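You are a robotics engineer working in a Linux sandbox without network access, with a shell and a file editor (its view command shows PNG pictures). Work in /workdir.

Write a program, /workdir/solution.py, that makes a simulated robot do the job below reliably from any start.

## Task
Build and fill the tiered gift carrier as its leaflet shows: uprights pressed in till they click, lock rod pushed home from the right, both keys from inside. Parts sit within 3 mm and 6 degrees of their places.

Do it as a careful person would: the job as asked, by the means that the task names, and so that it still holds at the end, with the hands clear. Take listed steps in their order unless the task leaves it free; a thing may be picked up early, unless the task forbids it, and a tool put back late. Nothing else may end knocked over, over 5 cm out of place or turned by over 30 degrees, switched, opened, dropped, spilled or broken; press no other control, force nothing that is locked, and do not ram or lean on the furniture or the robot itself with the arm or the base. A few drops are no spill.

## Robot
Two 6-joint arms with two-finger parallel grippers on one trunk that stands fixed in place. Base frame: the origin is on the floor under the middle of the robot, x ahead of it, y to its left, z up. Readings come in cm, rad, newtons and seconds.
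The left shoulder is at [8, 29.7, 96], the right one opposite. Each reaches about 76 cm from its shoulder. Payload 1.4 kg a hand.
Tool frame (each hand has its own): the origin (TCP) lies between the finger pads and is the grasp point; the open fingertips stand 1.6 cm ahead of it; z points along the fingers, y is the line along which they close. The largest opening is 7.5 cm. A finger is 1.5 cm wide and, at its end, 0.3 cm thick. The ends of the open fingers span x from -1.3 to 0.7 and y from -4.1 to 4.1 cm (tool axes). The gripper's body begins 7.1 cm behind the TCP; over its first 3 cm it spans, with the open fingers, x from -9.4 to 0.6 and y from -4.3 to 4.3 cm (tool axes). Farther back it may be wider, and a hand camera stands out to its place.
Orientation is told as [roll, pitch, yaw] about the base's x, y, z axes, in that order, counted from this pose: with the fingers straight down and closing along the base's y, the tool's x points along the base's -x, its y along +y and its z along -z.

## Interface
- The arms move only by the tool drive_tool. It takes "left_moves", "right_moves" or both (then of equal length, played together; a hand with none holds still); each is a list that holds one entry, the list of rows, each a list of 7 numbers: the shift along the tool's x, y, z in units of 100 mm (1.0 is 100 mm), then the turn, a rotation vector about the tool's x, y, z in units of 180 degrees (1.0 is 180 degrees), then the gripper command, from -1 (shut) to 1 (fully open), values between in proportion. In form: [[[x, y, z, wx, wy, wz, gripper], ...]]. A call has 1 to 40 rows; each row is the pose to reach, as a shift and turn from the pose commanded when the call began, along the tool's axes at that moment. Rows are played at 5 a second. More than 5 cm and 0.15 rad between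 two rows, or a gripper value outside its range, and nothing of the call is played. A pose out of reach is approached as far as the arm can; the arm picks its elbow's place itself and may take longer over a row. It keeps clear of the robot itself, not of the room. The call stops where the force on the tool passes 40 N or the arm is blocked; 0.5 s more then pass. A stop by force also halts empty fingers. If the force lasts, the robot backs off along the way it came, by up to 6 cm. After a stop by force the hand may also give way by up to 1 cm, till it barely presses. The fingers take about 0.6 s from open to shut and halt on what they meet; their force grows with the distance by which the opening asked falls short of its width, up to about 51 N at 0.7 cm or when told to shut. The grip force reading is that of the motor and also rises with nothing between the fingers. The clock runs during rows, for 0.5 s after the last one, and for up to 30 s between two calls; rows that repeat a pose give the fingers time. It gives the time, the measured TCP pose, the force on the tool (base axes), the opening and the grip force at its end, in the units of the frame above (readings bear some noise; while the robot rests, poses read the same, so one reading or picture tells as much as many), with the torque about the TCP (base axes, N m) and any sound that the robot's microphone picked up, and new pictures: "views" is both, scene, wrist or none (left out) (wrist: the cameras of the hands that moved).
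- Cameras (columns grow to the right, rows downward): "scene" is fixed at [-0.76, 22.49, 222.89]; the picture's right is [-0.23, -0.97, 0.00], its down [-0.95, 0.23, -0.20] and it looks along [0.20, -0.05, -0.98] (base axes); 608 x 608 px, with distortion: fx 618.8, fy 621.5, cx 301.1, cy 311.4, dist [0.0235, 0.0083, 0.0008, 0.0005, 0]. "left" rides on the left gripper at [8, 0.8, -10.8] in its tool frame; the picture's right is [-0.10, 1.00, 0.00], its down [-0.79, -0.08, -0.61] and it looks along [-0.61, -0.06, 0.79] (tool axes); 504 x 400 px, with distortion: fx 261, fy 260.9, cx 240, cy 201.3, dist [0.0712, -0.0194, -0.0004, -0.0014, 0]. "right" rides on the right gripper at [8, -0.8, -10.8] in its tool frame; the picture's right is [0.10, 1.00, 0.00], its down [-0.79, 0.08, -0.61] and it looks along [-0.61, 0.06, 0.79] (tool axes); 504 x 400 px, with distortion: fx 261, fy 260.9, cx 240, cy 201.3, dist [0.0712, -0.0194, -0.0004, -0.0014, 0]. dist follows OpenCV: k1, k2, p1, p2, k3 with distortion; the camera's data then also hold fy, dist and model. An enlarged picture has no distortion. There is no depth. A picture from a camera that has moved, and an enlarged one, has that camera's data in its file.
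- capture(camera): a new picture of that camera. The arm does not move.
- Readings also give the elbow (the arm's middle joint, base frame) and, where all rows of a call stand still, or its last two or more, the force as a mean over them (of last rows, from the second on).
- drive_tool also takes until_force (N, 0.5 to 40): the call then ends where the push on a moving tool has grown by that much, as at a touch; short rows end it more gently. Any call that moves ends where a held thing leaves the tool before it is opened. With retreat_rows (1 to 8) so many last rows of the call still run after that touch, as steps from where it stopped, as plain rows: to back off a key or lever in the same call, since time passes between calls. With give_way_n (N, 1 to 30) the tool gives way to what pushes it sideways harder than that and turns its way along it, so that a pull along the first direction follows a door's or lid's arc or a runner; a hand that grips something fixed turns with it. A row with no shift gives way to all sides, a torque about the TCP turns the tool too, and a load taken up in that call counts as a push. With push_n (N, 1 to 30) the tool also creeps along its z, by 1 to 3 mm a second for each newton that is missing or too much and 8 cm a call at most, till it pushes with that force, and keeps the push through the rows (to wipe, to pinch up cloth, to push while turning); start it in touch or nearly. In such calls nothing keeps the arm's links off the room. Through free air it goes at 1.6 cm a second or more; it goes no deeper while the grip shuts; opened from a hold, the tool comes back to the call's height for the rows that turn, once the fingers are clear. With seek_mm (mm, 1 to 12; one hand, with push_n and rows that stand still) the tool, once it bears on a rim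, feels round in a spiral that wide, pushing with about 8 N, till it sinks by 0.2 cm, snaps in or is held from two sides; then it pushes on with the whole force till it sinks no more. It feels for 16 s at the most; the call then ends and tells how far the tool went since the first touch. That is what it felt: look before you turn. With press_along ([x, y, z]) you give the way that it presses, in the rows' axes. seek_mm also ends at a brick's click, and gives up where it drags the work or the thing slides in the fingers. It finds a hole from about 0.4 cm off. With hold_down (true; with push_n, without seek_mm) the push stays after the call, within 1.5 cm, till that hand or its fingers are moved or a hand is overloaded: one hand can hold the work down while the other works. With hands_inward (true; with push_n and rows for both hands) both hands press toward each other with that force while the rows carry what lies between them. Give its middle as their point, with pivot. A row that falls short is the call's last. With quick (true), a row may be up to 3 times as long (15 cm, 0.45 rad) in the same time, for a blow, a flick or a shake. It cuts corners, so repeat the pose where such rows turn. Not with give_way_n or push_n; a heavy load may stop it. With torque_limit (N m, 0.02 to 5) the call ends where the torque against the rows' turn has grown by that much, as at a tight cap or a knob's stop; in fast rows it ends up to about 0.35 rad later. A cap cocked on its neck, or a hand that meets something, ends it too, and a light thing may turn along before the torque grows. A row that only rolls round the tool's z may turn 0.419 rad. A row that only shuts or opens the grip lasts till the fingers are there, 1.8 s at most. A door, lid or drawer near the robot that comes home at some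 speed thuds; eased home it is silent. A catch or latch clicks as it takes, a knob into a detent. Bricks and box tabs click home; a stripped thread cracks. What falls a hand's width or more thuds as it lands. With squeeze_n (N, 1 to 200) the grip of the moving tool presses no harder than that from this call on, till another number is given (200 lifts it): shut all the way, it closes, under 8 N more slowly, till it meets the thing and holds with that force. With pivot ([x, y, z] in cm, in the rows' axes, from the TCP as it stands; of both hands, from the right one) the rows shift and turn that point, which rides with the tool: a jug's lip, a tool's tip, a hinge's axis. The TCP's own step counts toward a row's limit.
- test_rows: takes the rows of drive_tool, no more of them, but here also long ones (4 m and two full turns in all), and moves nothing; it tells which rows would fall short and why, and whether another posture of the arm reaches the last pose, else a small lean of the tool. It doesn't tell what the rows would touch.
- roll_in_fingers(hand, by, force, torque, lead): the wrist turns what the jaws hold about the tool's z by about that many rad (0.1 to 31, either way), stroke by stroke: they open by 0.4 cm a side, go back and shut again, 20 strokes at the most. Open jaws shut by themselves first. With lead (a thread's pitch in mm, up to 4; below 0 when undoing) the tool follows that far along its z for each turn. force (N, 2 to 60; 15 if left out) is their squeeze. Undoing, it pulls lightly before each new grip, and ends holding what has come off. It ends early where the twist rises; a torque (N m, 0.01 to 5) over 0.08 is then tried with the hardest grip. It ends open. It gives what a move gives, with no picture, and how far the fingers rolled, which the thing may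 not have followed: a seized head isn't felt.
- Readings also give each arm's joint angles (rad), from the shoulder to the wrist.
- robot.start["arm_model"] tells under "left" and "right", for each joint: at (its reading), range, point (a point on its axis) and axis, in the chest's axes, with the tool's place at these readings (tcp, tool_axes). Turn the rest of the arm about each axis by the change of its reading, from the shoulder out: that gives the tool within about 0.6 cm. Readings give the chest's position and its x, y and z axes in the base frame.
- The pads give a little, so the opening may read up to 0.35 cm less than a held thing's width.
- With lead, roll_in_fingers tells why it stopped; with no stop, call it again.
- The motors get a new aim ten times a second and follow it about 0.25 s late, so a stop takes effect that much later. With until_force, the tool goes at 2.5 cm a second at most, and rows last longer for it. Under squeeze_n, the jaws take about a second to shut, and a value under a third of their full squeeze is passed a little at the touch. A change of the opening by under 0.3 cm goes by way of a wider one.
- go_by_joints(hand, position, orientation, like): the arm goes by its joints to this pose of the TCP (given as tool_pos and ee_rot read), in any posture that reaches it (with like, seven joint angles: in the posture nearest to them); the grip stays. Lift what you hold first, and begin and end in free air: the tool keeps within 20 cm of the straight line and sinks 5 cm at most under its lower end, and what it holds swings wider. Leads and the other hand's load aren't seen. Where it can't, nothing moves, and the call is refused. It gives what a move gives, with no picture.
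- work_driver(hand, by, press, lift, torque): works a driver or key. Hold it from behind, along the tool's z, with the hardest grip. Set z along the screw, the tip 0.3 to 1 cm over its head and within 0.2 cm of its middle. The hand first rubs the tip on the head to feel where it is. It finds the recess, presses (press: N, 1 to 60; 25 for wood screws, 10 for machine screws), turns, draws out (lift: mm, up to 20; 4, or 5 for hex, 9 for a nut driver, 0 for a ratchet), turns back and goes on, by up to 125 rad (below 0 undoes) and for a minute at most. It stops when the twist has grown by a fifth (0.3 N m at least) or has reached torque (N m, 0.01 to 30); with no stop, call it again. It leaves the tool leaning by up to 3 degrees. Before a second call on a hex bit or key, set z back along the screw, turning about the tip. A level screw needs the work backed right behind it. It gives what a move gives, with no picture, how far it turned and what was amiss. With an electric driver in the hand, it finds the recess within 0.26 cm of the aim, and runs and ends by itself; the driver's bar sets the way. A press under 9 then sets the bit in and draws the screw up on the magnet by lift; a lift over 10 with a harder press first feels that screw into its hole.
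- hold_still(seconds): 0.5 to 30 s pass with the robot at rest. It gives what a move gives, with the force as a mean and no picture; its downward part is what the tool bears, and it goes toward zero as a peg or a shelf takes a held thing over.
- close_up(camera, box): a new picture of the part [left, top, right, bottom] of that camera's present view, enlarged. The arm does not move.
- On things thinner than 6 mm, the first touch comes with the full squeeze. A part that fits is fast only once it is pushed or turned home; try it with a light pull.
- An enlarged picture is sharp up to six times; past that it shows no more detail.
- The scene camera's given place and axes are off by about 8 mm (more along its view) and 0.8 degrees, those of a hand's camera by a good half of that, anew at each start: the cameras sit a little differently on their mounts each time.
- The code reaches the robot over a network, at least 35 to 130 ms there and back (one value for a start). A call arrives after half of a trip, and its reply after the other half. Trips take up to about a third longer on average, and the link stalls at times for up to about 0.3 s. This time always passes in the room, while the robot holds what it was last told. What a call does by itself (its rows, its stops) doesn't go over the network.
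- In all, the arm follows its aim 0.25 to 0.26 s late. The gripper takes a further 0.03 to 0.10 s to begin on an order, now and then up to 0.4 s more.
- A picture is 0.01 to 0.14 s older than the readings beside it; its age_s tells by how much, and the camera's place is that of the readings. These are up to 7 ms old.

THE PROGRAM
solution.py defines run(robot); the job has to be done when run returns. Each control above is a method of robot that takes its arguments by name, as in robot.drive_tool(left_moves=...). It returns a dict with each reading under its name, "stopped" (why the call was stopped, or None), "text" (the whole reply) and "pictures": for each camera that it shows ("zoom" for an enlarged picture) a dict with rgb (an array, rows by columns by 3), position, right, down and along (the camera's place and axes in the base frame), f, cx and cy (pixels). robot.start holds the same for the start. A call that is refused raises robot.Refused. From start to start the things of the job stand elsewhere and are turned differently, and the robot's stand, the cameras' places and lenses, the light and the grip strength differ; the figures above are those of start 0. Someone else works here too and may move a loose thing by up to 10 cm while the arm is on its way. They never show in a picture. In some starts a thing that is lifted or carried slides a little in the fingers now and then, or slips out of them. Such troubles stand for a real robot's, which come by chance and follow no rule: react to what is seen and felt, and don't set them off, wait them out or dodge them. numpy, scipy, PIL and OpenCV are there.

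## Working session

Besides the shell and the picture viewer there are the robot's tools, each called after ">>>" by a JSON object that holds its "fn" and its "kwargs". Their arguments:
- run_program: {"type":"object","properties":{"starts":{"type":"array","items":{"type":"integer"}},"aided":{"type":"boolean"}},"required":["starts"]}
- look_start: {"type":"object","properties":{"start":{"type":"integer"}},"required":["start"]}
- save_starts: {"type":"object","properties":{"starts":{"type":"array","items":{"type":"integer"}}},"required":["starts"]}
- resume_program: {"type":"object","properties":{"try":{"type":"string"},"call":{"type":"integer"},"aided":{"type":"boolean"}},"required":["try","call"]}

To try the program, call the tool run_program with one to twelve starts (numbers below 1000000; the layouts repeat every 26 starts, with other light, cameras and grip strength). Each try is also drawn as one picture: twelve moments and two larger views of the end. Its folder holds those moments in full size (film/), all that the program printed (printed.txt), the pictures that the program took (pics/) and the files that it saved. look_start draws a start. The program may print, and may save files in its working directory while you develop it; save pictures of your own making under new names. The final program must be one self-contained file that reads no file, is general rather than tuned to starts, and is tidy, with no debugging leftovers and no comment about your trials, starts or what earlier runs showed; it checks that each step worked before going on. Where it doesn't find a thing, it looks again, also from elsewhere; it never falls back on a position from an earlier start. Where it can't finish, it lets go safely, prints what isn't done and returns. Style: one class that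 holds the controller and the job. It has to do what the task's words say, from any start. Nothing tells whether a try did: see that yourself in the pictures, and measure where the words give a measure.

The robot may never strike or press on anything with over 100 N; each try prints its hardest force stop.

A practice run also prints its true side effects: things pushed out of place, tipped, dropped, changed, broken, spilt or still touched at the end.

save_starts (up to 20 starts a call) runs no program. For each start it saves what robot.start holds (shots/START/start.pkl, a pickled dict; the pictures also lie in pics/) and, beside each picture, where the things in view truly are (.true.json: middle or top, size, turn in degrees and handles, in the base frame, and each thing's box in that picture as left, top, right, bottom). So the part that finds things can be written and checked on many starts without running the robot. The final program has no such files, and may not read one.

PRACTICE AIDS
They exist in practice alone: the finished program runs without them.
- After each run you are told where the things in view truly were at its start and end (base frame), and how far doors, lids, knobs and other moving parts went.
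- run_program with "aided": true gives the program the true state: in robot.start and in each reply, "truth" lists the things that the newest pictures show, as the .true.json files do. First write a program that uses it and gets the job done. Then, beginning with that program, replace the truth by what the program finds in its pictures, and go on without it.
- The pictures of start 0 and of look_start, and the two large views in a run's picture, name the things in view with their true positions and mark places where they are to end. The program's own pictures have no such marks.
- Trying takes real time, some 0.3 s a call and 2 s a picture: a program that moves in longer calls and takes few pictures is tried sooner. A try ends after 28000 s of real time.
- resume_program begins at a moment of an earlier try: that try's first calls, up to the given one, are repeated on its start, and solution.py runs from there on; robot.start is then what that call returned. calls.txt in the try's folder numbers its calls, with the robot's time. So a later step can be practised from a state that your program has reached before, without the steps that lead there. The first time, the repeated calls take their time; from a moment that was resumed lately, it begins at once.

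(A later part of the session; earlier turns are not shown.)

```bash
cd /workdir && cat src/e_find.py src/h_vision.py
```

```text
# ---------------------------------------------------------------- finding things by their colour and outline

COLOURS = dict(table=(0, 0, 0), shadow=(0, 0, -0.6), black=(0, 0, -1.5), white=(0.08, -0.08, 0.43),
               wood=(0.31, -0.12, -0.7), red=(0.9, -0.13, -0.63), gold=(0.23, -0.65, -0.2), orange=(0.38, -1.2, -0.2),
               blue=(-0.23, 0.25, -0.35), green=(-0.28, -0.39, -0.3))
CELL = 0.3
GRID = np.stack(np.meshgrid(np.arange(12, 80, CELL), np.arange(-75, 75, CELL)), axis=-1)


def cells(points):
    return ((points[..., :2] - GRID[0, 0]) / CELL).round().astype(np.int32)


def from_above(view, image, height):
    """An image of the view, laid out over the level plane at that height; and which cells it covers."""
    points = np.dstack([GRID, np.full(GRID.shape[:2], height)])
    pixels = project(view, points)[0].astype(np.float32)
    return cv2.remap(image, pixels, None, cv2.INTER_LINEAR), in_picture(view, points)


def colour_map(view, height):
    """For each pixel the number of the nearest colour, taken relative to the colour of the table."""
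    tone = np.log(cv2.GaussianBlur(view.rgb, (0, 0), 0.7).astype(np.float32) + 8)
    colour = np.dstack([tone[..., 0] - tone[..., 1], tone[..., 2] - tone[..., 1], tone.mean(2)])
    plan, covered = from_above(view, colour, height)
    grey = plan[covered & (GRID[..., 0] > 25) & (GRID[..., 0] < 62)]
    grey = grey[(np.abs(grey[:, :2]).max(1) < 0.25) & (grey[:, 2] > 4.0)]
    colour -= np.median(grey, axis=0) if len(grey) > 100 else (-0.04, -0.02, 4.9)
    return np.argmin([(((colour - np.float32(entry)) * np.float32((1, 1, 0.4))) ** 2).sum(2)
                      for entry in COLOURS.values()], axis=0)


def paint(image, view, points):
    """Clear the image where the view shows the hull of the points."""
    pixels, depth = project(view, points)
    if depth.min() > 3:
        cv2.fillConvexPoly(image, cv2.convexHull(pixels.round().astype(np.int32)), 0)


def without(view, colours, bodies):
    """The colour map with these bodies painted over in the table's colour."""
    colours = colours.astype(np.uint8)
    for shape, frame in bodies:
        paint(colours, view, apply(frame, shape.hull))
    return colours


def stencils(shape, frame, sight):
    """Filters that take the mean over the shape's outline, as seen along the sight line, and over a band around it."""
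    size, fine = 2 * math.ceil((shape.radius + 4) / CELL) + 1, CELL / 3
    inside = np.zeros((3 * size, 3 * size), np.uint8)
    for piece in shape.pieces:
        points = apply(frame, piece)
        shadow = (points[:, :2] - points[:, 2:] * sight[:2] / sight[2]) / fine + 3 * size // 2
        cv2.fillConvexPoly(inside, cv2.convexHull(shadow.round().astype(np.int32)), 1)
    away = cv2.distanceTransform(1 - inside, cv2.DIST_L2, 3) * fine
    return [cv2.resize(np.float32(9 * area / area.sum()), (size, size), interpolation=cv2.INTER_AREA)
            for area in (inside, (away > 0.5) & (away < 1.7))]


def print_shown(view, shape, frame, others):
    """Above 0 if the view shows print where a body has its label, below 0 if it shows that face plain."""
    eye, points = view.frame[:3, 3], apply(frame, shape.label)
    points = points[in_picture(view, points) & ~hidden(eye, points, others)]
    columns, rows = project(view, points)[0].round().astype(int).T
    slopes = np.hypot(*[slope[rows, columns] for slope in view.slopes]).max(1, initial=0)
    facing = np.clip(3 * frame[:3, 2] @ unit(eye - frame[:3, 3]) - 0.6, 0, 1)
    return facing * (np.clip(slopes / 0.03 - 0.5, 0, 1) - 0.2).sum() / len(shape.label)


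def credit(view, wanted, shape, frame, others):
    """How well (0 to 1) the view bears out a body: by its edges in all directions, and by the wanted colour."""
    edges = visible_edges(view, [(shape, frame)], others)
    if len(edges.owner) < 8:
        return 0.0
    steps, trust = edge_steps(view, edges, 1.5)
    support, amount = edges.weight * trust * (np.abs(steps) < 1.5), edges.weight.sum()
    match = support.sum() / max(amount, 5)
    due, found = ((edges.normals * weights[:, None]).T @ edges.normals for weights in (edges.weight, support))
    weakest = np.linalg.eigvals(np.linalg.solve(due + np.eye(2), found + match * np.eye(2))).real.min()
    outside = np.ones(wanted.shape, np.uint8)
    for piece in shape.pieces:
        paint(outside, view, apply(frame, piece))
    away = cv2.distanceTransform(outside, cv2.DIST_L2, 3) * project(view, apply(frame, shape.middle))[1] / view.f
    filled, spilt = (wanted[area].sum() / max(area.sum(), 1) for area in (away == 0, (away > 0.25) & (away < 1)))
    shown = in_picture(view, apply(frame, shape.hull)).mean()
    side_up = 1 if shape.label is None else min(1, 0.9 + print_shown(view, shape, frame, others))
    return (match + weakest) / 2 * (0.7 + 0.3 * shown) * min(1, 0.5 + filled) * (1 - spilt) * min(1, 0.6 + amount / 60) * side_up


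def sightings(view, colours, kind, rest, names, height, others):
    """Where the view shows a part of this kind, in these colours, resting so at this height: (credit, pose)."""
    extent = np.ptp(apply(rest, kind.shape.hull), axis=0)
    wanted = np.isin(colours, [list(COLOURS).index(name) for name in names])
    layers, covered = from_above(view, np.float32(np.dstack([wanted, colours > 1])), height + extent[2] / 2)
    if layers[..., 0].sum() * CELL ** 2 < 0.08 * extent[0] * extent[1]:
        return []
    left, top, width, depth = cv2.boundingRect((layers[..., 0] > 0.3).astype(np.uint8))
    window = np.s_[max(top - 9, 0):top + depth + 9, max(left - 9, 0):left + width + 9]
    sight = np.r_[GRID[layers[..., 0] > 0.3].mean(0), height] - view.frame[:3, 3]
    even = kind.even and rest is kind.rest
    yaws = np.arange(0, math.pi if even else 2 * math.pi, np.clip(0.6 * extent[:2].min() / extent.max(), 0.05, 0.25))
    scores = []
    for yaw in yaws:
        inside, around = stencils(kind.shape, flat(0, 0, -extent[2] / 2, yaw) @ rest, sight)
        scores.append(cv2.filter2D(layers[window][..., 0], -1, inside) - 1.5 * cv2.filter2D(layers[window][..., 1], -1, around))
    best, headings, found = np.max(scores, axis=0) * covered[window], yaws[np.argmax(scores, axis=0)], []
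    while best.max() > 0.25 and len(found) < 4:
        cell = np.unravel_index(best.argmax(), best.shape)
        spot, tries = GRID[window][cell], []
        for swing in ([0] if even else [0, math.pi]) + ([-0.4, 0.4] if extent.max() < 4 else []):
            frame = flat(*spot, height, headings[cell] + swing)
            twists = freedom(frame, (0.5, 0.5, 0.2), (0.3, 0.3, 5 if extent.max() > 6 else 10))
            frame = fit_alone(view, kind.shape, frame @ rest, twists, others)
            tries.append((credit(view, wanted, kind.shape, frame, others), frame))
        found.append(max(tries, key=lambda entry: entry[0]))
        best[np.linalg.norm(GRID[window] - spot, axis=2) < max(2.5, 0.45 * extent[:2].max())] = 0
    return found

    # ------------------------------------------------------------ looking

    def picture(self, camera, points=None):
        """A new picture, enlarged so that it just holds the points."""
        size = camera.lens.size
        half, middle = size / 2, size / 2
        if points is not None:
            pixels, depths = project(Record(frame=self.pose_of(camera), **vars(camera.lens)), points)
            pixels, finest = np.clip(pixels, 0, size), 0.028 * camera.lens.f / max(depths.mean(), 1.0)
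            half = min(max((np.ptp(pixels, axis=0) / size).max() + 0.04, 1 / 6, finest), 1) * size / 2
            middle = np.clip((pixels.min(0) + pixels.max(0)) / 2, half, size - half)
        reply = self.call('close_up', camera=camera.name, box=np.r_[middle - half, middle + half].round().astype(int).tolist())
        view = make_view(reply['pictures']['zoom'], self.pose_of(camera))
        view.camera = camera
        return view

    def screens(self, leave=()):
        """All that can hide something: both arms and the parts."""
        parts = [part for part in self.parts if not among(part, leave)]
        return self.bodies(parts) + [body for hand in self.hands for body in self.robot_bodies(hand)]

    def haze_rates(self, view, node):
        """How a node seems to shift with the state: a hand's camera misjudges the distance of the hand's load."""
        hand, rates = view.camera.parent, np.zeros((3, len(self.state)))
        if hand and node is hand.load:
            rates[:, hand.haze.start] = node.kind.haze * unit(self.middle(node) - view.frame[:3, 3])
        return rates

    def see(self, view, nodes, least=0.55, others=None):
        """Fit the nodes' shapes to the view together and learn from those that match. Each is told its match."""
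        view.frame = self.pose_of(view.camera)
        owners = visible_edges(view, self.bodies(nodes), self.screens(nodes) if others is None else others, -10)
        amounts = np.bincount(owners.owner, owners.weight, len(nodes))
        for node in nodes:
            node.match, node.amount = 0.0, 0.0
        nodes = [node for node, amount in zip(nodes, amounts) if amount > 6]
        if not nodes:
            return
        rates = np.array([self.rates_of(node) for node in nodes]) - self.rates_of(view.camera)
        hazes = np.array([self.haze_rates(view, node) for node in nodes])
        rates[:, :3] += hazes
        sizes, axes = np.linalg.eigh(self.doubt)
        root = axes * np.sqrt(np.maximum(sizes, 0))
        sizes, axes = np.linalg.svd(np.vstack(rates) @ root, full_matrices=False)[1:]
        basis = root @ axes[sizes > 1e-5].T

        def posed(values):
            state = self.state + basis @ values
            back = view.frame @ inverse(self.pose_of(view.camera, state))
            return [(node.shape, shifted(back @ self.pose_of(node, state), haze @ state)) for node, haze in zip(nodes, hazes)]

        result = fit(view, posed, rates @ basis, self.screens(nodes) if others is None else others, least)
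        if result:
            self.state = self.state + basis @ result.values
            self.doubt = self.doubt - basis @ (np.eye(len(result.values)) - result.spread) @ basis.T
            view.frame = self.pose_of(view.camera)
            for node, match, amount in zip(nodes, result.matches, result.amounts):
                node.match, node.amount = min(1.0, match / node.shape.clarity), amount

    def known(self):
        return [part for part in self.parts if part.known]

    def agreement(self, parts):
        """How much of the parts' edges the last view confirmed, and how much it should have shown."""
        parts = [part for part in parts if part.known]
        return np.array([sum(part.match * part.amount for part in parts), sum(part.amount for part in parts)])

    def family(self, part):
        return [other for other in self.known() if other is part or other.parent is part]

    def unsettle(self, part, shifts, turns):
        """Grow the doubt about a part in the ways that it can have shifted."""
        if part.parent.arm:
            self.loosen(part, self.pose_of(part.parent) @ pose(Z), (0.4, 0.02, 0.4), (0.7, 8, 0.7))
        else:
            self.loosen(part, pose(self.middle(part)), shifts, turns)

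    def reconsider(self, view, prior, witnesses, good, doubt_more):
        """If the witnesses fit less than well, fit the view afresh with more doubt; keep that if it is clearly better.

        The prior is the estimate as it was before the view; it is returned with the doubt that proved right.
        """
        support, shown = self.agreement(witnesses)
        if shown < 8 or support > good * shown:
            return prior
        steady, scores = (self.state, self.doubt), [(part.match, part.amount) for part in self.known()]
        self.state, self.doubt = prior[0], prior[1].copy()
        doubt_more()
        looser = self.state, self.doubt
        self.see(view, self.known())
        better, visible = self.agreement(witnesses)
        if better > max(support + 2, (support / shown + 0.1) * visible, 0.55 * visible):
            return looser
        self.state, self.doubt = steady
        for part, score in zip(self.known(), scores):
            part.match, part.amount = score
        return prior

    def study(self, view, suspect=None, shifts=0.5, turns=7):
        """Learn from a view. A poor fit may mean that the suspect has shifted, or that an arm is far off its reading."""
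        prior = self.state, self.doubt
        self.see(view, self.known())
        if suspect:
            prior = self.reconsider(view, prior, self.family(suspect), 0.8, lambda: self.unsettle(suspect, shifts, turns))
        for hand in self.hands:
            witnesses = [part for part in self.known() if (part is hand.load) != (view.camera is hand.camera)]
            prior = self.reconsider(view, prior, witnesses, 0.7, lambda: self.distrust(hand))

    def look(self, camera, points=None, suspect=None, shifts=0.5, turns=7):
        self.study(self.picture(camera, points), suspect, shifts, turns)

    def blur(self, hand, tool, part, twists):
        """How much of the doubt (twists) about a part would be left after a picture taken with the tool there."""
        view = Record(frame=tool @ inverse(self.pose_of(hand)) @ self.pose_of(hand.camera), **vars(hand.camera.lens))
        screens = self.bodies(other for other in self.parts if other is not part) + self.gripper(tool, 6.0)
        edges = visible_edges(view, self.bodies([part]), screens)
        rows = (edges.normals[:, None] @ edges.rates)[:, 0] @ twists
        return np.sqrt(np.trace(np.linalg.inv(rows.T @ (rows * edges.weight[:, None]) + np.eye(twists.shape[1]))))

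    def sight_jaws(self, hand):
        """Learn how a camera sits on its hand from the open jaws."""
        tool = self.pose_of(hand)
        view = self.picture(hand.camera, apply(tool, corners((-2, -4.6, -2), (0.7, 4.6, 2.5))))
        jaws = [self.add_node(hand, inverse(tool) @ frame, shape=shape, known=True)
                for shape, frame in self.gripper(tool, hand.opening)[:2]]
        for jaw in jaws:
            self.loosen(jaw, tool, 0.04, 0.15)
        self.see(view, jaws, 0.5, [])

    def standing_at(self, point):
        """The known parts that take up this spot of the table."""
        spot = np.array([[*point[:2], self.height() + 0.6]])
        return [part for part in self.known()
                if gap_to(spot, [(block(part.shape.hull.min(0), part.shape.hull.max(0), 0), self.pose_of(part))])[0] < 0.4]

    def admit(self, view, candidates, doubtful, frame, worth):
        """Take a sighting for one of the candidates, which are all alike; it ousts doubtful parts of less credit."""
        middle = apply(frame, candidates[0].shape.middle)
        rivals = self.standing_at(middle)
        for rival in rivals:
            if among(rival, candidates) and np.linalg.norm(self.middle(rival) - middle) < 2.5:
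                rival.credit = max(rival.credit, worth)
        part = min(candidates, key=lambda part: part.known * (part.credit - 0.5 * among(part, rivals)))
        ousted = rivals + [part] if part.known else rivals
        if all(among(other, doubtful) and other.credit < worth - 0.03 for other in ousted):
            for other in ousted:
                other.known = False
            self.lay(part, frame, 0.5, 4, view.camera)
            self.see(view, [part], 0.5)
            part.known, part.credit, part.tumbled = part.match > 0.5, worth, self.surveyed and len(part.kind.rests) > 1

    def find(self, views):
        """Search the views for the parts that aren't known for sure, the large ones first."""
        for names in (('base', 'round', 'slotted', 'lid', 'bar', 'upright'), ('rod', 'finger', 'tin'), ('key',)):
            doubtful = [part for part in self.parts if part.name in names and not (part.known and part.credit > SURE)]
            sorts, found = {}, []
            for part in doubtful:
                sorts.setdefault((part.name, *part.colours), []).append(part)
            for view in views if sorts else ():
                view.frame, screens = self.pose_of(view.camera), self.screens(doubtful)
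                settled = self.bodies(part for part in self.parts if not among(part, doubtful))
                colours = without(view, colour_map(view, self.height()), settled)
                for alike in sorts.values():
                    kind, wanted, fallen = alike[0].kind, alike[0].colours, self.surveyed and not all(part.known for part in alike)
                    for rest in kind.rests if fallen else [kind.rest]:
                        found += [(worth, alike, view, inverse(view.frame) @ frame) for worth, frame in
                                  sightings(view, colours, kind, rest, wanted, self.height(), screens) if worth > 0.6]
            for worth, alike, view, local in sorted(found, key=lambda entry: -entry[0]):
                self.admit(view, alike, doubtful, self.pose_of(view.camera) @ local, worth)

    def lay(self, part, frame, shift, swing, camera):
        """Take a part as lying on the table where a camera shows it: it shares the errors of that camera's pose."""
        rest = rest_of(part.kind, frame)
        spot = frame @ inverse(rest)
        point, yaw = pose((*spot[:2, 3], self.height())), yaw_of(spot) % (-math.pi if part is self.base else 2 * math.pi)
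        frame = point @ flat(0, 0, 0, yaw) @ rest
        self.attach(part, self.table, frame, (shift, shift, 0.015), (0.1, 0.1, swing))
        rates = carried(inverse(point)) @ (self.rates_of(camera) - self.rates_of(self.table))
        sight = point[:3, 3] - self.pose_of(camera)[:3, 3]
        rates[:3] -= np.outer(sight / sight[2], rates[2])
        rates[3:5] = 0
        spread = np.eye(len(self.state))
        spread[part.slot] += carried(inverse(frame) @ point) @ rates
        self.doubt = spread @ self.doubt @ spread.T
```

```bash
cd /workdir && cat src/c_parts.py src/f_class.py
```

```text
# ---------------------------------------------------------------- the parts and the robot's hand (cm)

def frame_solids(bottom, top):
    """The four walls of a tier."""
    return [corners((-8, -6, bottom), (8, -5.55, top)), corners((-8, 5.55, bottom), (8, 6, top)),
            corners((-8, -6, bottom), (-7.55, 6, top)), corners((7.55, -6, bottom), (8, 6, top))]


def base_shape():
    slab = (-10.7, -6.6, 0.27), (10.7, 6.6, 1.8)
    edges = box_edges(*slab) + box_edges((-8, -6, 1.8), (8, 6, 2.39))
    for level in (1.8, 2.39):
        edges += rectangle((0, 0, level), X * 7.55, Y * 5.55, Z)
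    for side in (-1, 1):
        edges += rectangle((side * 8.7, 0, 1.8), X * 0.615, Y * 1.26, Z)
    return make_shape([corners(*slab)] + frame_solids(1.8, 2.39), edges)


def tray_shape(hollows):
    edges = box_edges((-8, -6, 0.62), (8, 6, 4.48)) + hollows
    for level in (1.79, 4.48):
        edges += rectangle((0, 0, level), X * 7.55, Y * 5.55, Z)
    return make_shape([corners((-7.5, -5.5, 0), (7.5, 5.5, 1.79))] + frame_solids(0.62, 4.48), edges)


def round_tray_shape():
    wells = [ring((x, y, 1.79), Z, 2.18) for x in (-3.6, 3.6) for y in (-2.6, 2.6)]
    return tray_shape([edge for well in wells for edge in outline(well, Z)])


def slotted_tray_shape():
    return tray_shape([edge for x in (-4.6, 0, 4.6) for edge in rectangle((x, 0, 1.79), X * 1.575, Y * 4.285, Z)])


def lid_shape():
    plate, knob = ((-8, -6, 0.62), (8, 6, 1.17)), ((-1.39, -1.18, 1.17), (1.39, 1.18, 3.38))
    edges = box_edges(*plate) + box_edges(*knob)
    for inset in (0.885, 1.065):
        edges += rectangle((0, 0, 1.17), X * (8 - inset), Y * (6 - inset), Z)
    for side in (-1, 1):
        edges += rectangle((side * 1.39, 0, 2.28), Y * 0.5, Z * 0.5, side * X)
    return make_shape([corners(*plate), corners(*knob)], edges)


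def upright_shape():
    """The origin is on the lower shoulder; z runs up its length and x through its holes."""
    body = (-0.6, -1.8, 0), (0.6, 1.8, 14.72)
    foot = (-0.6, -1.21, -1.09), (0.6, 1.21, 0)
    head = (-0.6, -0.99, 14.72), (0.6, 0.99, 17.31)
    edges = [edge for box in (body, foot, head) for edge in box_edges(*box, leave=(Z, -Z))]
    edges += rectangle((0, 0, -1.24), X * 0.45, Y * 1.06, -Z) + rectangle((0, 0, 17.56), X * 0.35, Y * 0.74, Z)
    for side in (-1, 1):
        for level, half in ((10.1, 0.425), (16.3, 0.38)):
            edges += rectangle((side * 0.6, 0, level), Y * half, Z * half, side * X)
        for level, inner, face in ((0, 1.21, -Z), (14.72, 0.99, Z)):
            outer = np.array([0.6, side * 1.8, level])
            edges.append((outer, outer - 1.2 * X, face, side * Y, True))
            edges += [(np.array([x, side * inner, level]), np.array([x, side * 1.8, level]), face, X * x / 0.6, True)
                      for x in (-0.6, 0.6)]
    return make_shape([corners(*body), corners(*foot), corners(*head)], edges, 0.25)


def bar_shape():
    plank = (-10.7, -1.8, 0), (10.7, 1.8, 1.2)
    holes = [edge for x in (-8.7, 8.7) for edge in rectangle((x, 0, 1.2), X * 0.665, Y * 1.05, Z)]
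    solids = [corners((left, -1.8, 0), (right, 1.8, 1.2)) for left, right in ((-10.7, -9.37), (-8.03, 8.03), (9.37, 10.7))]
    solids += [corners((x - 0.67, y, 0), (x + 0.67, y + 0.75, 1.2)) for x in (-8.7, 8.7) for y in (-1.8, 1.05)]
    return make_shape(solids, box_edges(*plank) + holes, 0.25)


def key_shape():
    """The origin is under the head's shoulder; the shank points along x."""
    head, shank = ((-1.16, -0.7, 0), (0, 0.7, 1.6)), ((0, -0.3, 0.03), (2.07, 0.3, 0.63))
    return make_shape([corners(*head), corners(*shank)], box_edges(*head) + box_edges(*shank, leave=(-X,)), 0.1, 0.5)


def rod_shape():
    """The origin is on the axis at the head's shoulder; the tip points along -x."""
    neck, tip, head = -18.95 * X, -19.45 * X, (0.15 * X, 1.9 * X)
    edges = drum_edges(0 * X, neck, 0.29, False) + drum_edges(neck, tip, 0.29, False, 0.08) + drum_edges(*head, 0.75)
    return make_shape([drum(0 * X, neck, 0.27), drum(*head, 0.73)], edges, 0.2, clarity=0.75)


def tin_shape():
    edges = drum_edges(0.15 * Z, 2.5 * Z, 2.09)
    edges += [edge for radius in (1.575, 1.695) for edge in outline(ring(2.6 * Z, Z, radius), Z)]
    return make_shape([drum(0 * Z, 2.5 * Z, 2.07)], edges, label=(1.0, 1.0, 2.6))


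def finger_shape():
    brick = (-1.47, -4.17, 0.03), (1.47, 4.17, 2.16)
    return make_shape([corners(*brick)], box_edges(*brick), 0.2, label=(0.85, 3.2, 2.2))


def jaw_shape(side):
    """One finger of a gripper in the tool frame, with its pad at y = 0."""
    def placed(points):
        return np.array(points, float) * (1, side, 1)

    back = placed([(0.65, 0.3, 1.57), (0.65, 0.77, -1.07), (0.65, 2.3, -4.76)])
    slope = placed([(0.65, 0, 1.57), (-0.6, 0, 1.57), (-5.16, 0.19, -3.6)])
    tip = placed([(0.65, 0.03, 1.6), (0.65, 0.27, 1.6)])
    edges = [(a, b, X, X, True) for a, b in ((back[0], back[1]), (back[1], back[2]), (tip[0], tip[1]))]
    edges += [(a, b, -side * Y, -side * Y, True) for a, b in zip(slope, slope[1:])]
    point = [(x, y, 1.58) for x in (-0.58, 0.62) for y in (0.02, 0.28)]
    knee = [(x, y, -1.0) for x in (-2.8, 0.62) for y in (0.12, 0.72)]
    root = [(x, y, z) for x, z in ((-6.1, -4.7), (0.62, -4.7)) for y in (0.25, 2.25)]
    solids = [placed(point + knee), placed(knee + root), placed(corners((-9.4, 0.2, -6.2), (0.62, 2.6, -4.75)))]
    return make_shape(solids, edges, 0.12, 0.9)


def palm_shape():
    camera = apply(pose((8.8, 0, -12.55), turn(-Y * 37.6 * DEG)), corners((-1.3, -2.1, -1.3), (1.3, 2.1, 1.3)))
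    return make_shape([corners((-9.4, -4.4, -8.8), (0.7, 4.4, -6.1)), corners((-9.3, -2.9, -14.7), (-1.5, 2.9, -8.8)),
                       corners((-1.5, -0.9, -13.3), (8, 0.9, -12.3)), camera], [], grain=1.6)


def wrist_shape():
    """The origin is where the last two axes meet; z points to the knuckle and x to the motor that stands out ahead."""
    knuckle, motor = drum((0, -3.6, 7.4), (0, 3.6, 7.4), 3.4), drum((3.5, 0, 0), (9.4, 0, 0), 3.3)
    bracket = np.vstack([corners((0, -2.6, 5), (3.5, 2.6, 9.5)), corners((3.5, -2.6, 0), (8.5, 2.6, 3))])
    return make_shape([knuckle, motor, bracket, corners((-3.4, -3.6, -3.6), (3.5, 3.6, 3.6))], [], grain=2.0)


def block(low, high, grain=3.0):
    return make_shape([corners(low, high)], [], grain=grain)


# ---------------------------------------------------------------- the kinds of parts and the ways to hold them

TIP = 1.6  # how far the fingertips stand ahead of the grasp point
EYE = np.array([8, 0, -10.8])  # where a hand's camera sits
TILTS = np.arange(-54, 55, 6) * DEG


def resting(points, rotation):
    """The pose of a body that lies on the plane z = 0, its footprint centred on the origin."""
    hull = points @ rotation.T
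    return pose(np.r_[-(hull.min(0) + hull.max(0))[:2] / 2, max(0, -hull[:, 2].min())], rotation)


def grips_of(rest, holds, tilts=TILTS, steep=0.0):
    """Tool poses in the part's frame, for holds (x, y, lowest height, heading of the jaws, width, cost) as it rests.

    `steep` is the cost of tilts at which the hand's camera sees the part only from its end.
    """
    grips = []
    for (x, y, floor, heading, width, cost), side, tilt in product(holds, (0, math.pi), tilts):
        axes = turn(Z * (heading + side - math.pi / 2)) @ turn(-Y * tilt) @ DOWN
        tip = np.r_[(x, y) + 0.4 * axes[:2, 2], floor + 0.65 * abs(math.sin(tilt))]
        cost += 0.5 * (tilt - 15 * DEG) ** 2 + steep * np.clip(tilt / (18 * DEG) - 1.4, 0, 1.2) ** 2
        grips.append(Record(tool=inverse(rest) @ pose(tip - TIP * axes[:, 2], axes), width=width, cost=cost))
    return grips


def flips_of(shape, holds):
    """Tool poses from all around the jaws' axis, for holds (point, axis, width); the tips stay within the part's bounds."""
    grips, faces = [], np.vstack([np.eye(3), -np.eye(3)])
    for (point, axis, width), side, quarter, angle in product(holds, (1, -1), range(4), (0, 15, 30, 39, 45, 51, 60, 75)):
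        ahead = turn(axis * (90 * quarter + angle) * DEG) @ np.roll(axis, 1)
        axes = np.array([np.cross(side * axis, ahead), side * axis, ahead]).T
        room = ((shape.hull - point) @ faces.T).max(0) - 0.15 - 0.65 * np.abs(faces @ axes[:, 0])
        depth = (room / np.maximum(faces @ ahead, 1e-3))[faces @ ahead > 0.3].min(initial=0.5)
        grips.append(Record(tool=pose(point + (depth - TIP) * ahead, axes), width=width, cost=0.0))
    return grips


def leaned(tools, widths, lean):
    """Tool poses (..., 4, 4) tipped so that one jaw is lower, and raised so that it comes no lower than before."""
    axes = np.cross(Z, tools[..., :3, 1])
    swing = Rotation.from_rotvec(lean * axes.reshape(-1, 3)).as_matrix().reshape(*axes.shape, 3)
    pivots = tools[..., :3, 3] + (TIP - 0.5) * tools[..., :3, 2]
    result = tools.copy()
    result[..., :3, :3] = swing @ tools[..., :3, :3]
    result[..., :3, 3] = pivots - (TIP - 0.5) * result[..., :3, 2]
    result[..., 2, 3] += (widths / 2 + 0.3) * abs(math.sin(lean)) - 0.5 * (1 - math.cos(lean))
    return result


def make_kind(shape, colours, holds, turns=2, axis=Z, rotation=np.eye(3), squeeze=200, tilts=TILTS, steep=0.0, leans=(),
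              pushes=(), play=(0.06, 0.5), engaged=0.3, haze=0.0, upsets=(), flips=()):
    """A kind of part. It looks the same in so many `turns` about its `axis`, and rests on the table in this `rotation`.

    `play` is how far (cm, degrees) it can move in its place, and `engaged` how near to there it may be let go.
    `haze` is the doubt (cm) about its distance from a hand's camera that comes from judging that by its size.
    After a fall it may rest in one of the `upsets` (quarter turns); the `flips` are the holds that turn it back.
    """
    rest = resting(shape.hull, rotation)
    rests = [rest] + [resting(shape.points, turn(quarters * math.pi / 2)) for quarters in upsets]
    twins = [pose(rotation=turn(axis * 2 * math.pi * k / turns)) for k in range(turns)]
    grips = [grip for grip in grips_of(rest, holds, tilts, steep)
             if gap_to(apply(grip.tool, [EYE]), [(shape, np.eye(4))], 9)[0] > 3.5]
    return Record(shape=shape, colours=colours, rest=rest, grips=grips, twins=twins, squeeze=squeeze, play=play,
                  even=turns > 1 and abs((rotation @ axis)[2]) > 0.9, pushes=grips_of(rest, pushes), haze=haze,
                  leans=np.r_[0, leans, np.negative(leans)] * DEG, engaged=engaged, rests=rests, flips=flips_of(shape, flips))


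def rest_of(kind, frame):
    return max(kind.rests, key=lambda rest: rest[2, :3] @ frame[2, :3])


def all_kinds():
    along, across = 0.0, math.pi / 2
    walls = [(x, -5.775, 2.7, across, 0.45, 0.02 * x * x) for x in (-4, -2, 0, 2, 4)]
    walls += [(7.775, y, 2.7, along, 0.45, 1.0) for y in (-3.9, 3.9)]
    return dict(
        base=make_kind(base_shape(), ['wood'], []),
        round=make_kind(round_tray_shape(), ['red', 'gold'], walls),
        slotted=make_kind(slotted_tray_shape(), ['red', 'gold'], walls),
        lid=make_kind(lid_shape(), ['red', 'gold'], [(0, 0, 1.6, across, 2.36, 0), (0, 0, 1.6, along, 2.78, 0)]),
        bar=make_kind(
            bar_shape(), ['wood'],
            [(x, 0, 0.12, across, 3.6, 0.015 * x * x) for x in (0, 3, 6, 8, 9.5)] + [(10.03, 0, 0.2, along, 1.33, 2.0)],
            leans=(5, 10, 15), play=(0.04, 0.3), engaged=0.8),
        upright=make_kind(
            upright_shape(), ['wood'], [(x, 0, 0.12, across, 3.6, 0.02 * (x + 1.5) ** 2) for x in (-4, -1.5, 1, 3.5)],
            rotation=turn(Y * math.pi / 2), tilts=np.r_[-48:-20:3, 21:49:3] * DEG, play=(0.03, 0.3), engaged=0.9),
        rod=make_kind(
            rod_shape(), ['gold', 'wood'], [(9.75, 0, 0.12, across, 1.45, 0), (7.0, 0, 0.1, across, 0.58, 1.0)],
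            turns=24, axis=X, rotation=turn(-Y * 1.35 * DEG), leans=(7, 14, 21, 28), play=(0.08, 0.3), engaged=0.6,
            pushes=[(11.3, 0, 0.1, heading, 0, 0) for heading in (along, across)], haze=0.15),
        finger=make_kind(
            finger_shape(), None, [(0, y, 1.25, along, 2.97, 0.05 * y * y) for y in (0, 2)],
            squeeze=25, steep=1.5, leans=(7, 12), play=(0.06, 1), engaged=0.4, haze=0.2,
            upsets=(X, Y, 2 * Y), flips=[((0, 2.9, 1.1), X, 2.97), ((0, 2.9, 1.1), Z, 2.15)]),
        tin=make_kind(
            tin_shape(), None, [(0, 0, 1.35, along, 4.18, 0), (0, 0, 1.65, along, 4.18, 0.4)],
            turns=24, squeeze=25, steep=1.0, leans=(6, 10), engaged=0.5, haze=0.12,
            upsets=(X, 2 * X), flips=[((0, 0, 1.3), X, 4.18)]),
        key=make_kind(
            key_shape(), ['gold'], [(-1.05, 0, 0.4, across, 1.4, 0), (-1.04, 0, 0.8, along, 1.16, 1.5)],
            turns=1, squeeze=25, play=(0.06, 2), engaged=0.2, haze=0.2,
            pushes=[(-2.3, 0, 0.55, heading * DEG, 0, 0) for heading in range(0, 180, 30)],
            upsets=(X, -X, -Y, 2 * X), flips=[((-0.58, 0, 0.8), Y, 1.4), ((-0.58, 0, 0.8), Z, 1.6)]))


# ---------------------------------------------------------------- the leaflet

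TIERS = ('round', 'slotted', 'lid')
CLEARANCE = 2.0  # how far a travelling hand keeps from everything
SURE = 0.87  # the credit from which on a part is not taken for anything else


def leaflet():
    """The steps in their order. Places are in the base's frame: x to the right, y away from the robot, z up.

    A part comes in along its path of offsets from the place; it is lined up afresh at each of them.
    """
    steps = []

    def add(name, kind, place, path, support=None, colours=None, holes=()):
        steps.append(Record(name=name, kind=kind, place=place, path=[np.array(offset, float) for offset in path],
                            support=support, colours=colours, holes=holes, part=None, seat=None, done=False))
        return steps[-1]

    def lowered(*heights):
        return [Z * height for height in heights]

    sides = (('left', -1), ('right', 1))
    uprights = [add(f'{name} upright', 'upright', flat(8.7 * side, 0, 1.8), lowered(3.0, 1.55)) for name, side in sides]
    lower = add('round-welled tray', 'round', flat(0, 0, 1.8), lowered(19.0, 17.4, 14.6, 1.0))
    for depth, y in (('back', 1), ('front', -1)):
        for name, side in sides:
            add(f'{depth} {name} tin', 'tin', flat(3.6 * side, 2.6 * y, 2.8), lowered(5.0, 1.3), lower,
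                ['blue' if side == y else 'green'])
    upper = add('slotted tray', 'slotted', flat(0, 0, 5.7), lowered(15.1, 13.5, 10.7, 1.0), lower)
    for name, x, colours in (('left', -4.6, ['white']), ('right', 4.6, ['white']), ('middle', 0, ['orange', 'gold'])):
        add(f'{name} tea finger', 'finger', flat(x, 0, 6.7), lowered(5.0, 1.3), upper, colours)
    add('lid', 'lid', flat(0, 0, 9.6), lowered(11.2, 9.6, 6.8, 1.0), upper)
    add('lock rod', 'rod', flat(9.28, 0, 11.9), [X * left for left in (21.1, 19.8, 18.5, 11.9, 10.6, 2.4, 1.1)],
        holes=np.array([(8.7, 0, 11.9), (0, 0, 11.9)]))
    add('handle bar', 'bar', flat(0, 0, 16.52), lowered(4.8, 3.35))
    for (name, side), upright in zip(sides, uprights):
        add(f'{name} key', 'key', flat(8.1 * side, 0, 17.72, math.pi * (side < 0)),
            [(-2.6 * side, 0, 1.6), (-2.5 * side, 0, 0.3)], upright)
    return steps


class Setback(Exception):
    """Something did not go as planned."""


class CarrierBuilder:
    """Keeps one joint estimate of the arms' errors, the cameras and the parts, and builds the carrier with it."""

    def __init__(self, robot):
        self.robot, start = robot, robot.start
        self.random = np.random.default_rng(0)
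        self.kinds, self.steps = all_kinds(), leaflet()
        self.jaws, self.palm = (jaw_shape(-1), jaw_shape(1)), palm_shape()
        self.links = [block((-4, -4.5, -4), (4, 4.5, 30.5)), block((-5, -4, -4), (3.5, 4, 29)), wrist_shape()]
        self.trunk = block((-30, -38, 0), (15, 38, 125), 0), np.eye(4)
        self.state, self.doubt = np.zeros(0), np.zeros((0, 0))
        self.table = self.add_node(None, flat(0, 0, 74))
        self.loosen(self.table, self.table.local, (0, 0, 0.3), 0)
        self.scene = self.add_camera('scene', None, camera_frame(start['pictures']['scene']), (0.8, 0.8, 1.5), 0.8)
        self.hands = [self.add_hand(name, side) for name, side in (('left', 1), ('right', -1))]
        self.parts = [self.add_part('base', ['wood'])] + [self.add_part(step.kind, step.colours) for step in self.steps]
        self.base, self.stands, self.area, self.surveyed, self.clicks = self.parts[0], None, None, False, 0
        for hand in self.hands:
            hand.haze = self.allot(1)
        self.note(start)

    # ------------------------------------------------------------ the estimate

    def allot(self, count, variance=0.0):
        start = len(self.state)
        self.state, self.doubt = np.pad(self.state, (0, count)), np.pad(self.doubt, (0, count))
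        self.doubt[start:, start:] = variance * np.eye(count)
        return slice(start, start + count)

    def forget(self, slot, variance=0.0):
        self.state[slot] = self.doubt[slot] = self.doubt[:, slot] = 0
        self.doubt[slot, slot] = variance * np.eye(slot.stop - slot.start)

    def add_node(self, parent, local, **details):
        return Record(parent=parent, local=local, slot=self.allot(6), arm=None, **details)

    def add_camera(self, name, parent, frame, shifts, turns):
        local = frame if parent is None else inverse(parent.reading) @ frame
        camera = self.add_node(parent, local, name=name, lens=lens_of(self.robot.start['pictures'][name]))
        self.loosen(camera, frame, shifts, turns)
        return camera

    def add_hand(self, name, side):
        start = self.robot.start
        arm = make_arm(start['arm_model'][name], pose(start['chest position']))
        reading, angles = tool_reading(start, name)
        hand = Record(name=name, side=side, arm=arm, parent=None, slot=self.allot(24, 1.0), reading=reading, angles=angles,
                      aim=reading, errors=error_twists(arm, angles), asked=7.5, load=None, guides=[])
        hand.camera = self.add_camera(name, hand, camera_frame(start['pictures'][name]), (0.3, 0.3, 0.7), 0.35)
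        return hand

    def add_part(self, name, colours):
        kind = self.kinds[name]
        return self.add_node(self.table, np.eye(4), name=name, kind=kind, shape=kind.shape, colours=colours or kind.colours,
                             known=False, credit=0.0, failed=[], tumbled=False)

    def pose_of(self, node, state=None):
        state = self.state if state is None else state
        if node.arm:
            return screw(node.errors @ state[node.slot]) @ node.reading
        local = node.local @ screw(state[node.slot])
        return self.pose_of(node.parent, state) @ local if node.parent else local

    def middle(self, part):
        return apply(self.pose_of(part), part.shape.middle)

    def rates_of(self, node):
        """The twist of a node for each entry of the state."""
        rates = self.rates_of(node.parent) if node.parent else np.zeros((6, len(self.state)))
        rates[:, node.slot] = node.errors if node.arm else carried(self.pose_of(node))
        return rates

    def loosen(self, node, frame, shifts, turns):
        """Grow the doubt about a node by shifts (cm) along and turns (degrees) about the axes of a frame."""
        twists = carried(inverse(self.pose_of(node))) @ freedom(frame, shifts, turns)
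        self.doubt[node.slot, node.slot] += twists @ twists.T

    def distrust(self, hand):
        """Grow the doubt about an arm's errors."""
        self.doubt[hand.slot, hand.slot] += np.diag([0.03] * 18 + [9.0] * 6)

    def pin(self, hand, point, direction, miss):
        """Learn from touch: a point of the load is not `miss` off its line through the carrier, as was thought."""
        row = np.r_[direction, np.cross(point, direction)] @ (self.rates_of(hand.load) - self.rates_of(self.base))
        if miss ** 2 > 4 * (row @ self.doubt @ row + 0.08 ** 2):
            self.distrust(hand)
        gain = self.doubt @ row / (row @ self.doubt @ row + 0.08 ** 2)
        self.state, self.doubt = self.state - gain * miss, self.doubt - np.outer(gain, row @ self.doubt)

    def attach(self, part, parent, frame, shifts, turns, axes=None):
        """Start afresh with a part that is at about this pose and moves with the parent."""
        part.parent, part.local, part.known, part.credit = parent, inverse(self.pose_of(parent)) @ frame, True, 1.0
        self.forget(part.slot)
        self.loosen(part, pose(self.middle(part)) if axes is None else axes, shifts, turns)

    def note(self, reply):
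        """Take in the readings. The part of a tool's error that no model explains is renewed as the arm moves."""
        for hand in self.hands:
            reading, angles = tool_reading(reply, hand.name)
            keep = math.exp(-max(0.0, np.linalg.norm(angles - hand.angles) - 0.002) / 0.6)
            rest = slice(hand.slot.stop - 6, hand.slot.stop)
            self.state[rest] *= keep
            self.doubt[rest] *= keep
            self.doubt[:, rest] *= keep
            self.doubt[rest, rest] += (1 - keep ** 2) * np.eye(6)
            hand.reading, hand.angles, hand.errors = reading, angles, error_twists(hand.arm, angles)
            hand.opening, hand.squeeze = reply[hand.name + '_opening'], reply[hand.name + '_grasp_force']
            hand.force = np.array(reply[hand.name + '_contact_force'])

    def reading_for(self, hand, tool):
        """What the arm reads when its tool truly has this pose."""
        reading, angles = tool, hand.angles
        for _ in range(3):
            found = joint_angles(hand.arm, reading)
            angles = found if np.isfinite(found).all() else angles
            reading = screw(-error_twists(hand.arm, angles) @ self.state[hand.slot]) @ tool
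        return reading

    def height(self):
        return self.pose_of(self.table)[2, 3]

    def bodies(self, parts):
        return [(part.shape, self.pose_of(part)) for part in parts if part.known]

    def gripper(self, tool, opening):
        jaws = [(jaw, tool @ pose(side * Y * opening / 2)) for jaw, side in zip(self.jaws, (-1, 1))]
        return jaws + [(self.palm, tool)]

    def arm_bodies(self, hand, angles):
        """Blocks around the upper arm, the forearm and the wrist."""
        tool, axes, points = chain(hand.arm, angles)
        wrist = apply(tool, hand.arm.wrist_in_tool)
        frames = []
        for start, end in ((points[1], points[2]), (points[2], points[3]), (wrist, points[3])):
            ahead = unit(end - start)
            frames.append(pose(start, np.array([np.cross(axes[1], ahead), axes[1], ahead]).T))
        return list(zip(self.links, frames))

    def posture(self, hand):
        """The joint angles as they truly are."""
        angles = joint_angles(hand.arm, self.pose_of(hand))
        return angles if np.isfinite(angles).all() else hand.angles

    def robot_bodies(self, hand):
        return self.gripper(self.pose_of(hand), hand.opening) + self.arm_bodies(hand, self.posture(hand))

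    def other(self, hand):
        return self.hands[hand is self.hands[0]]
```

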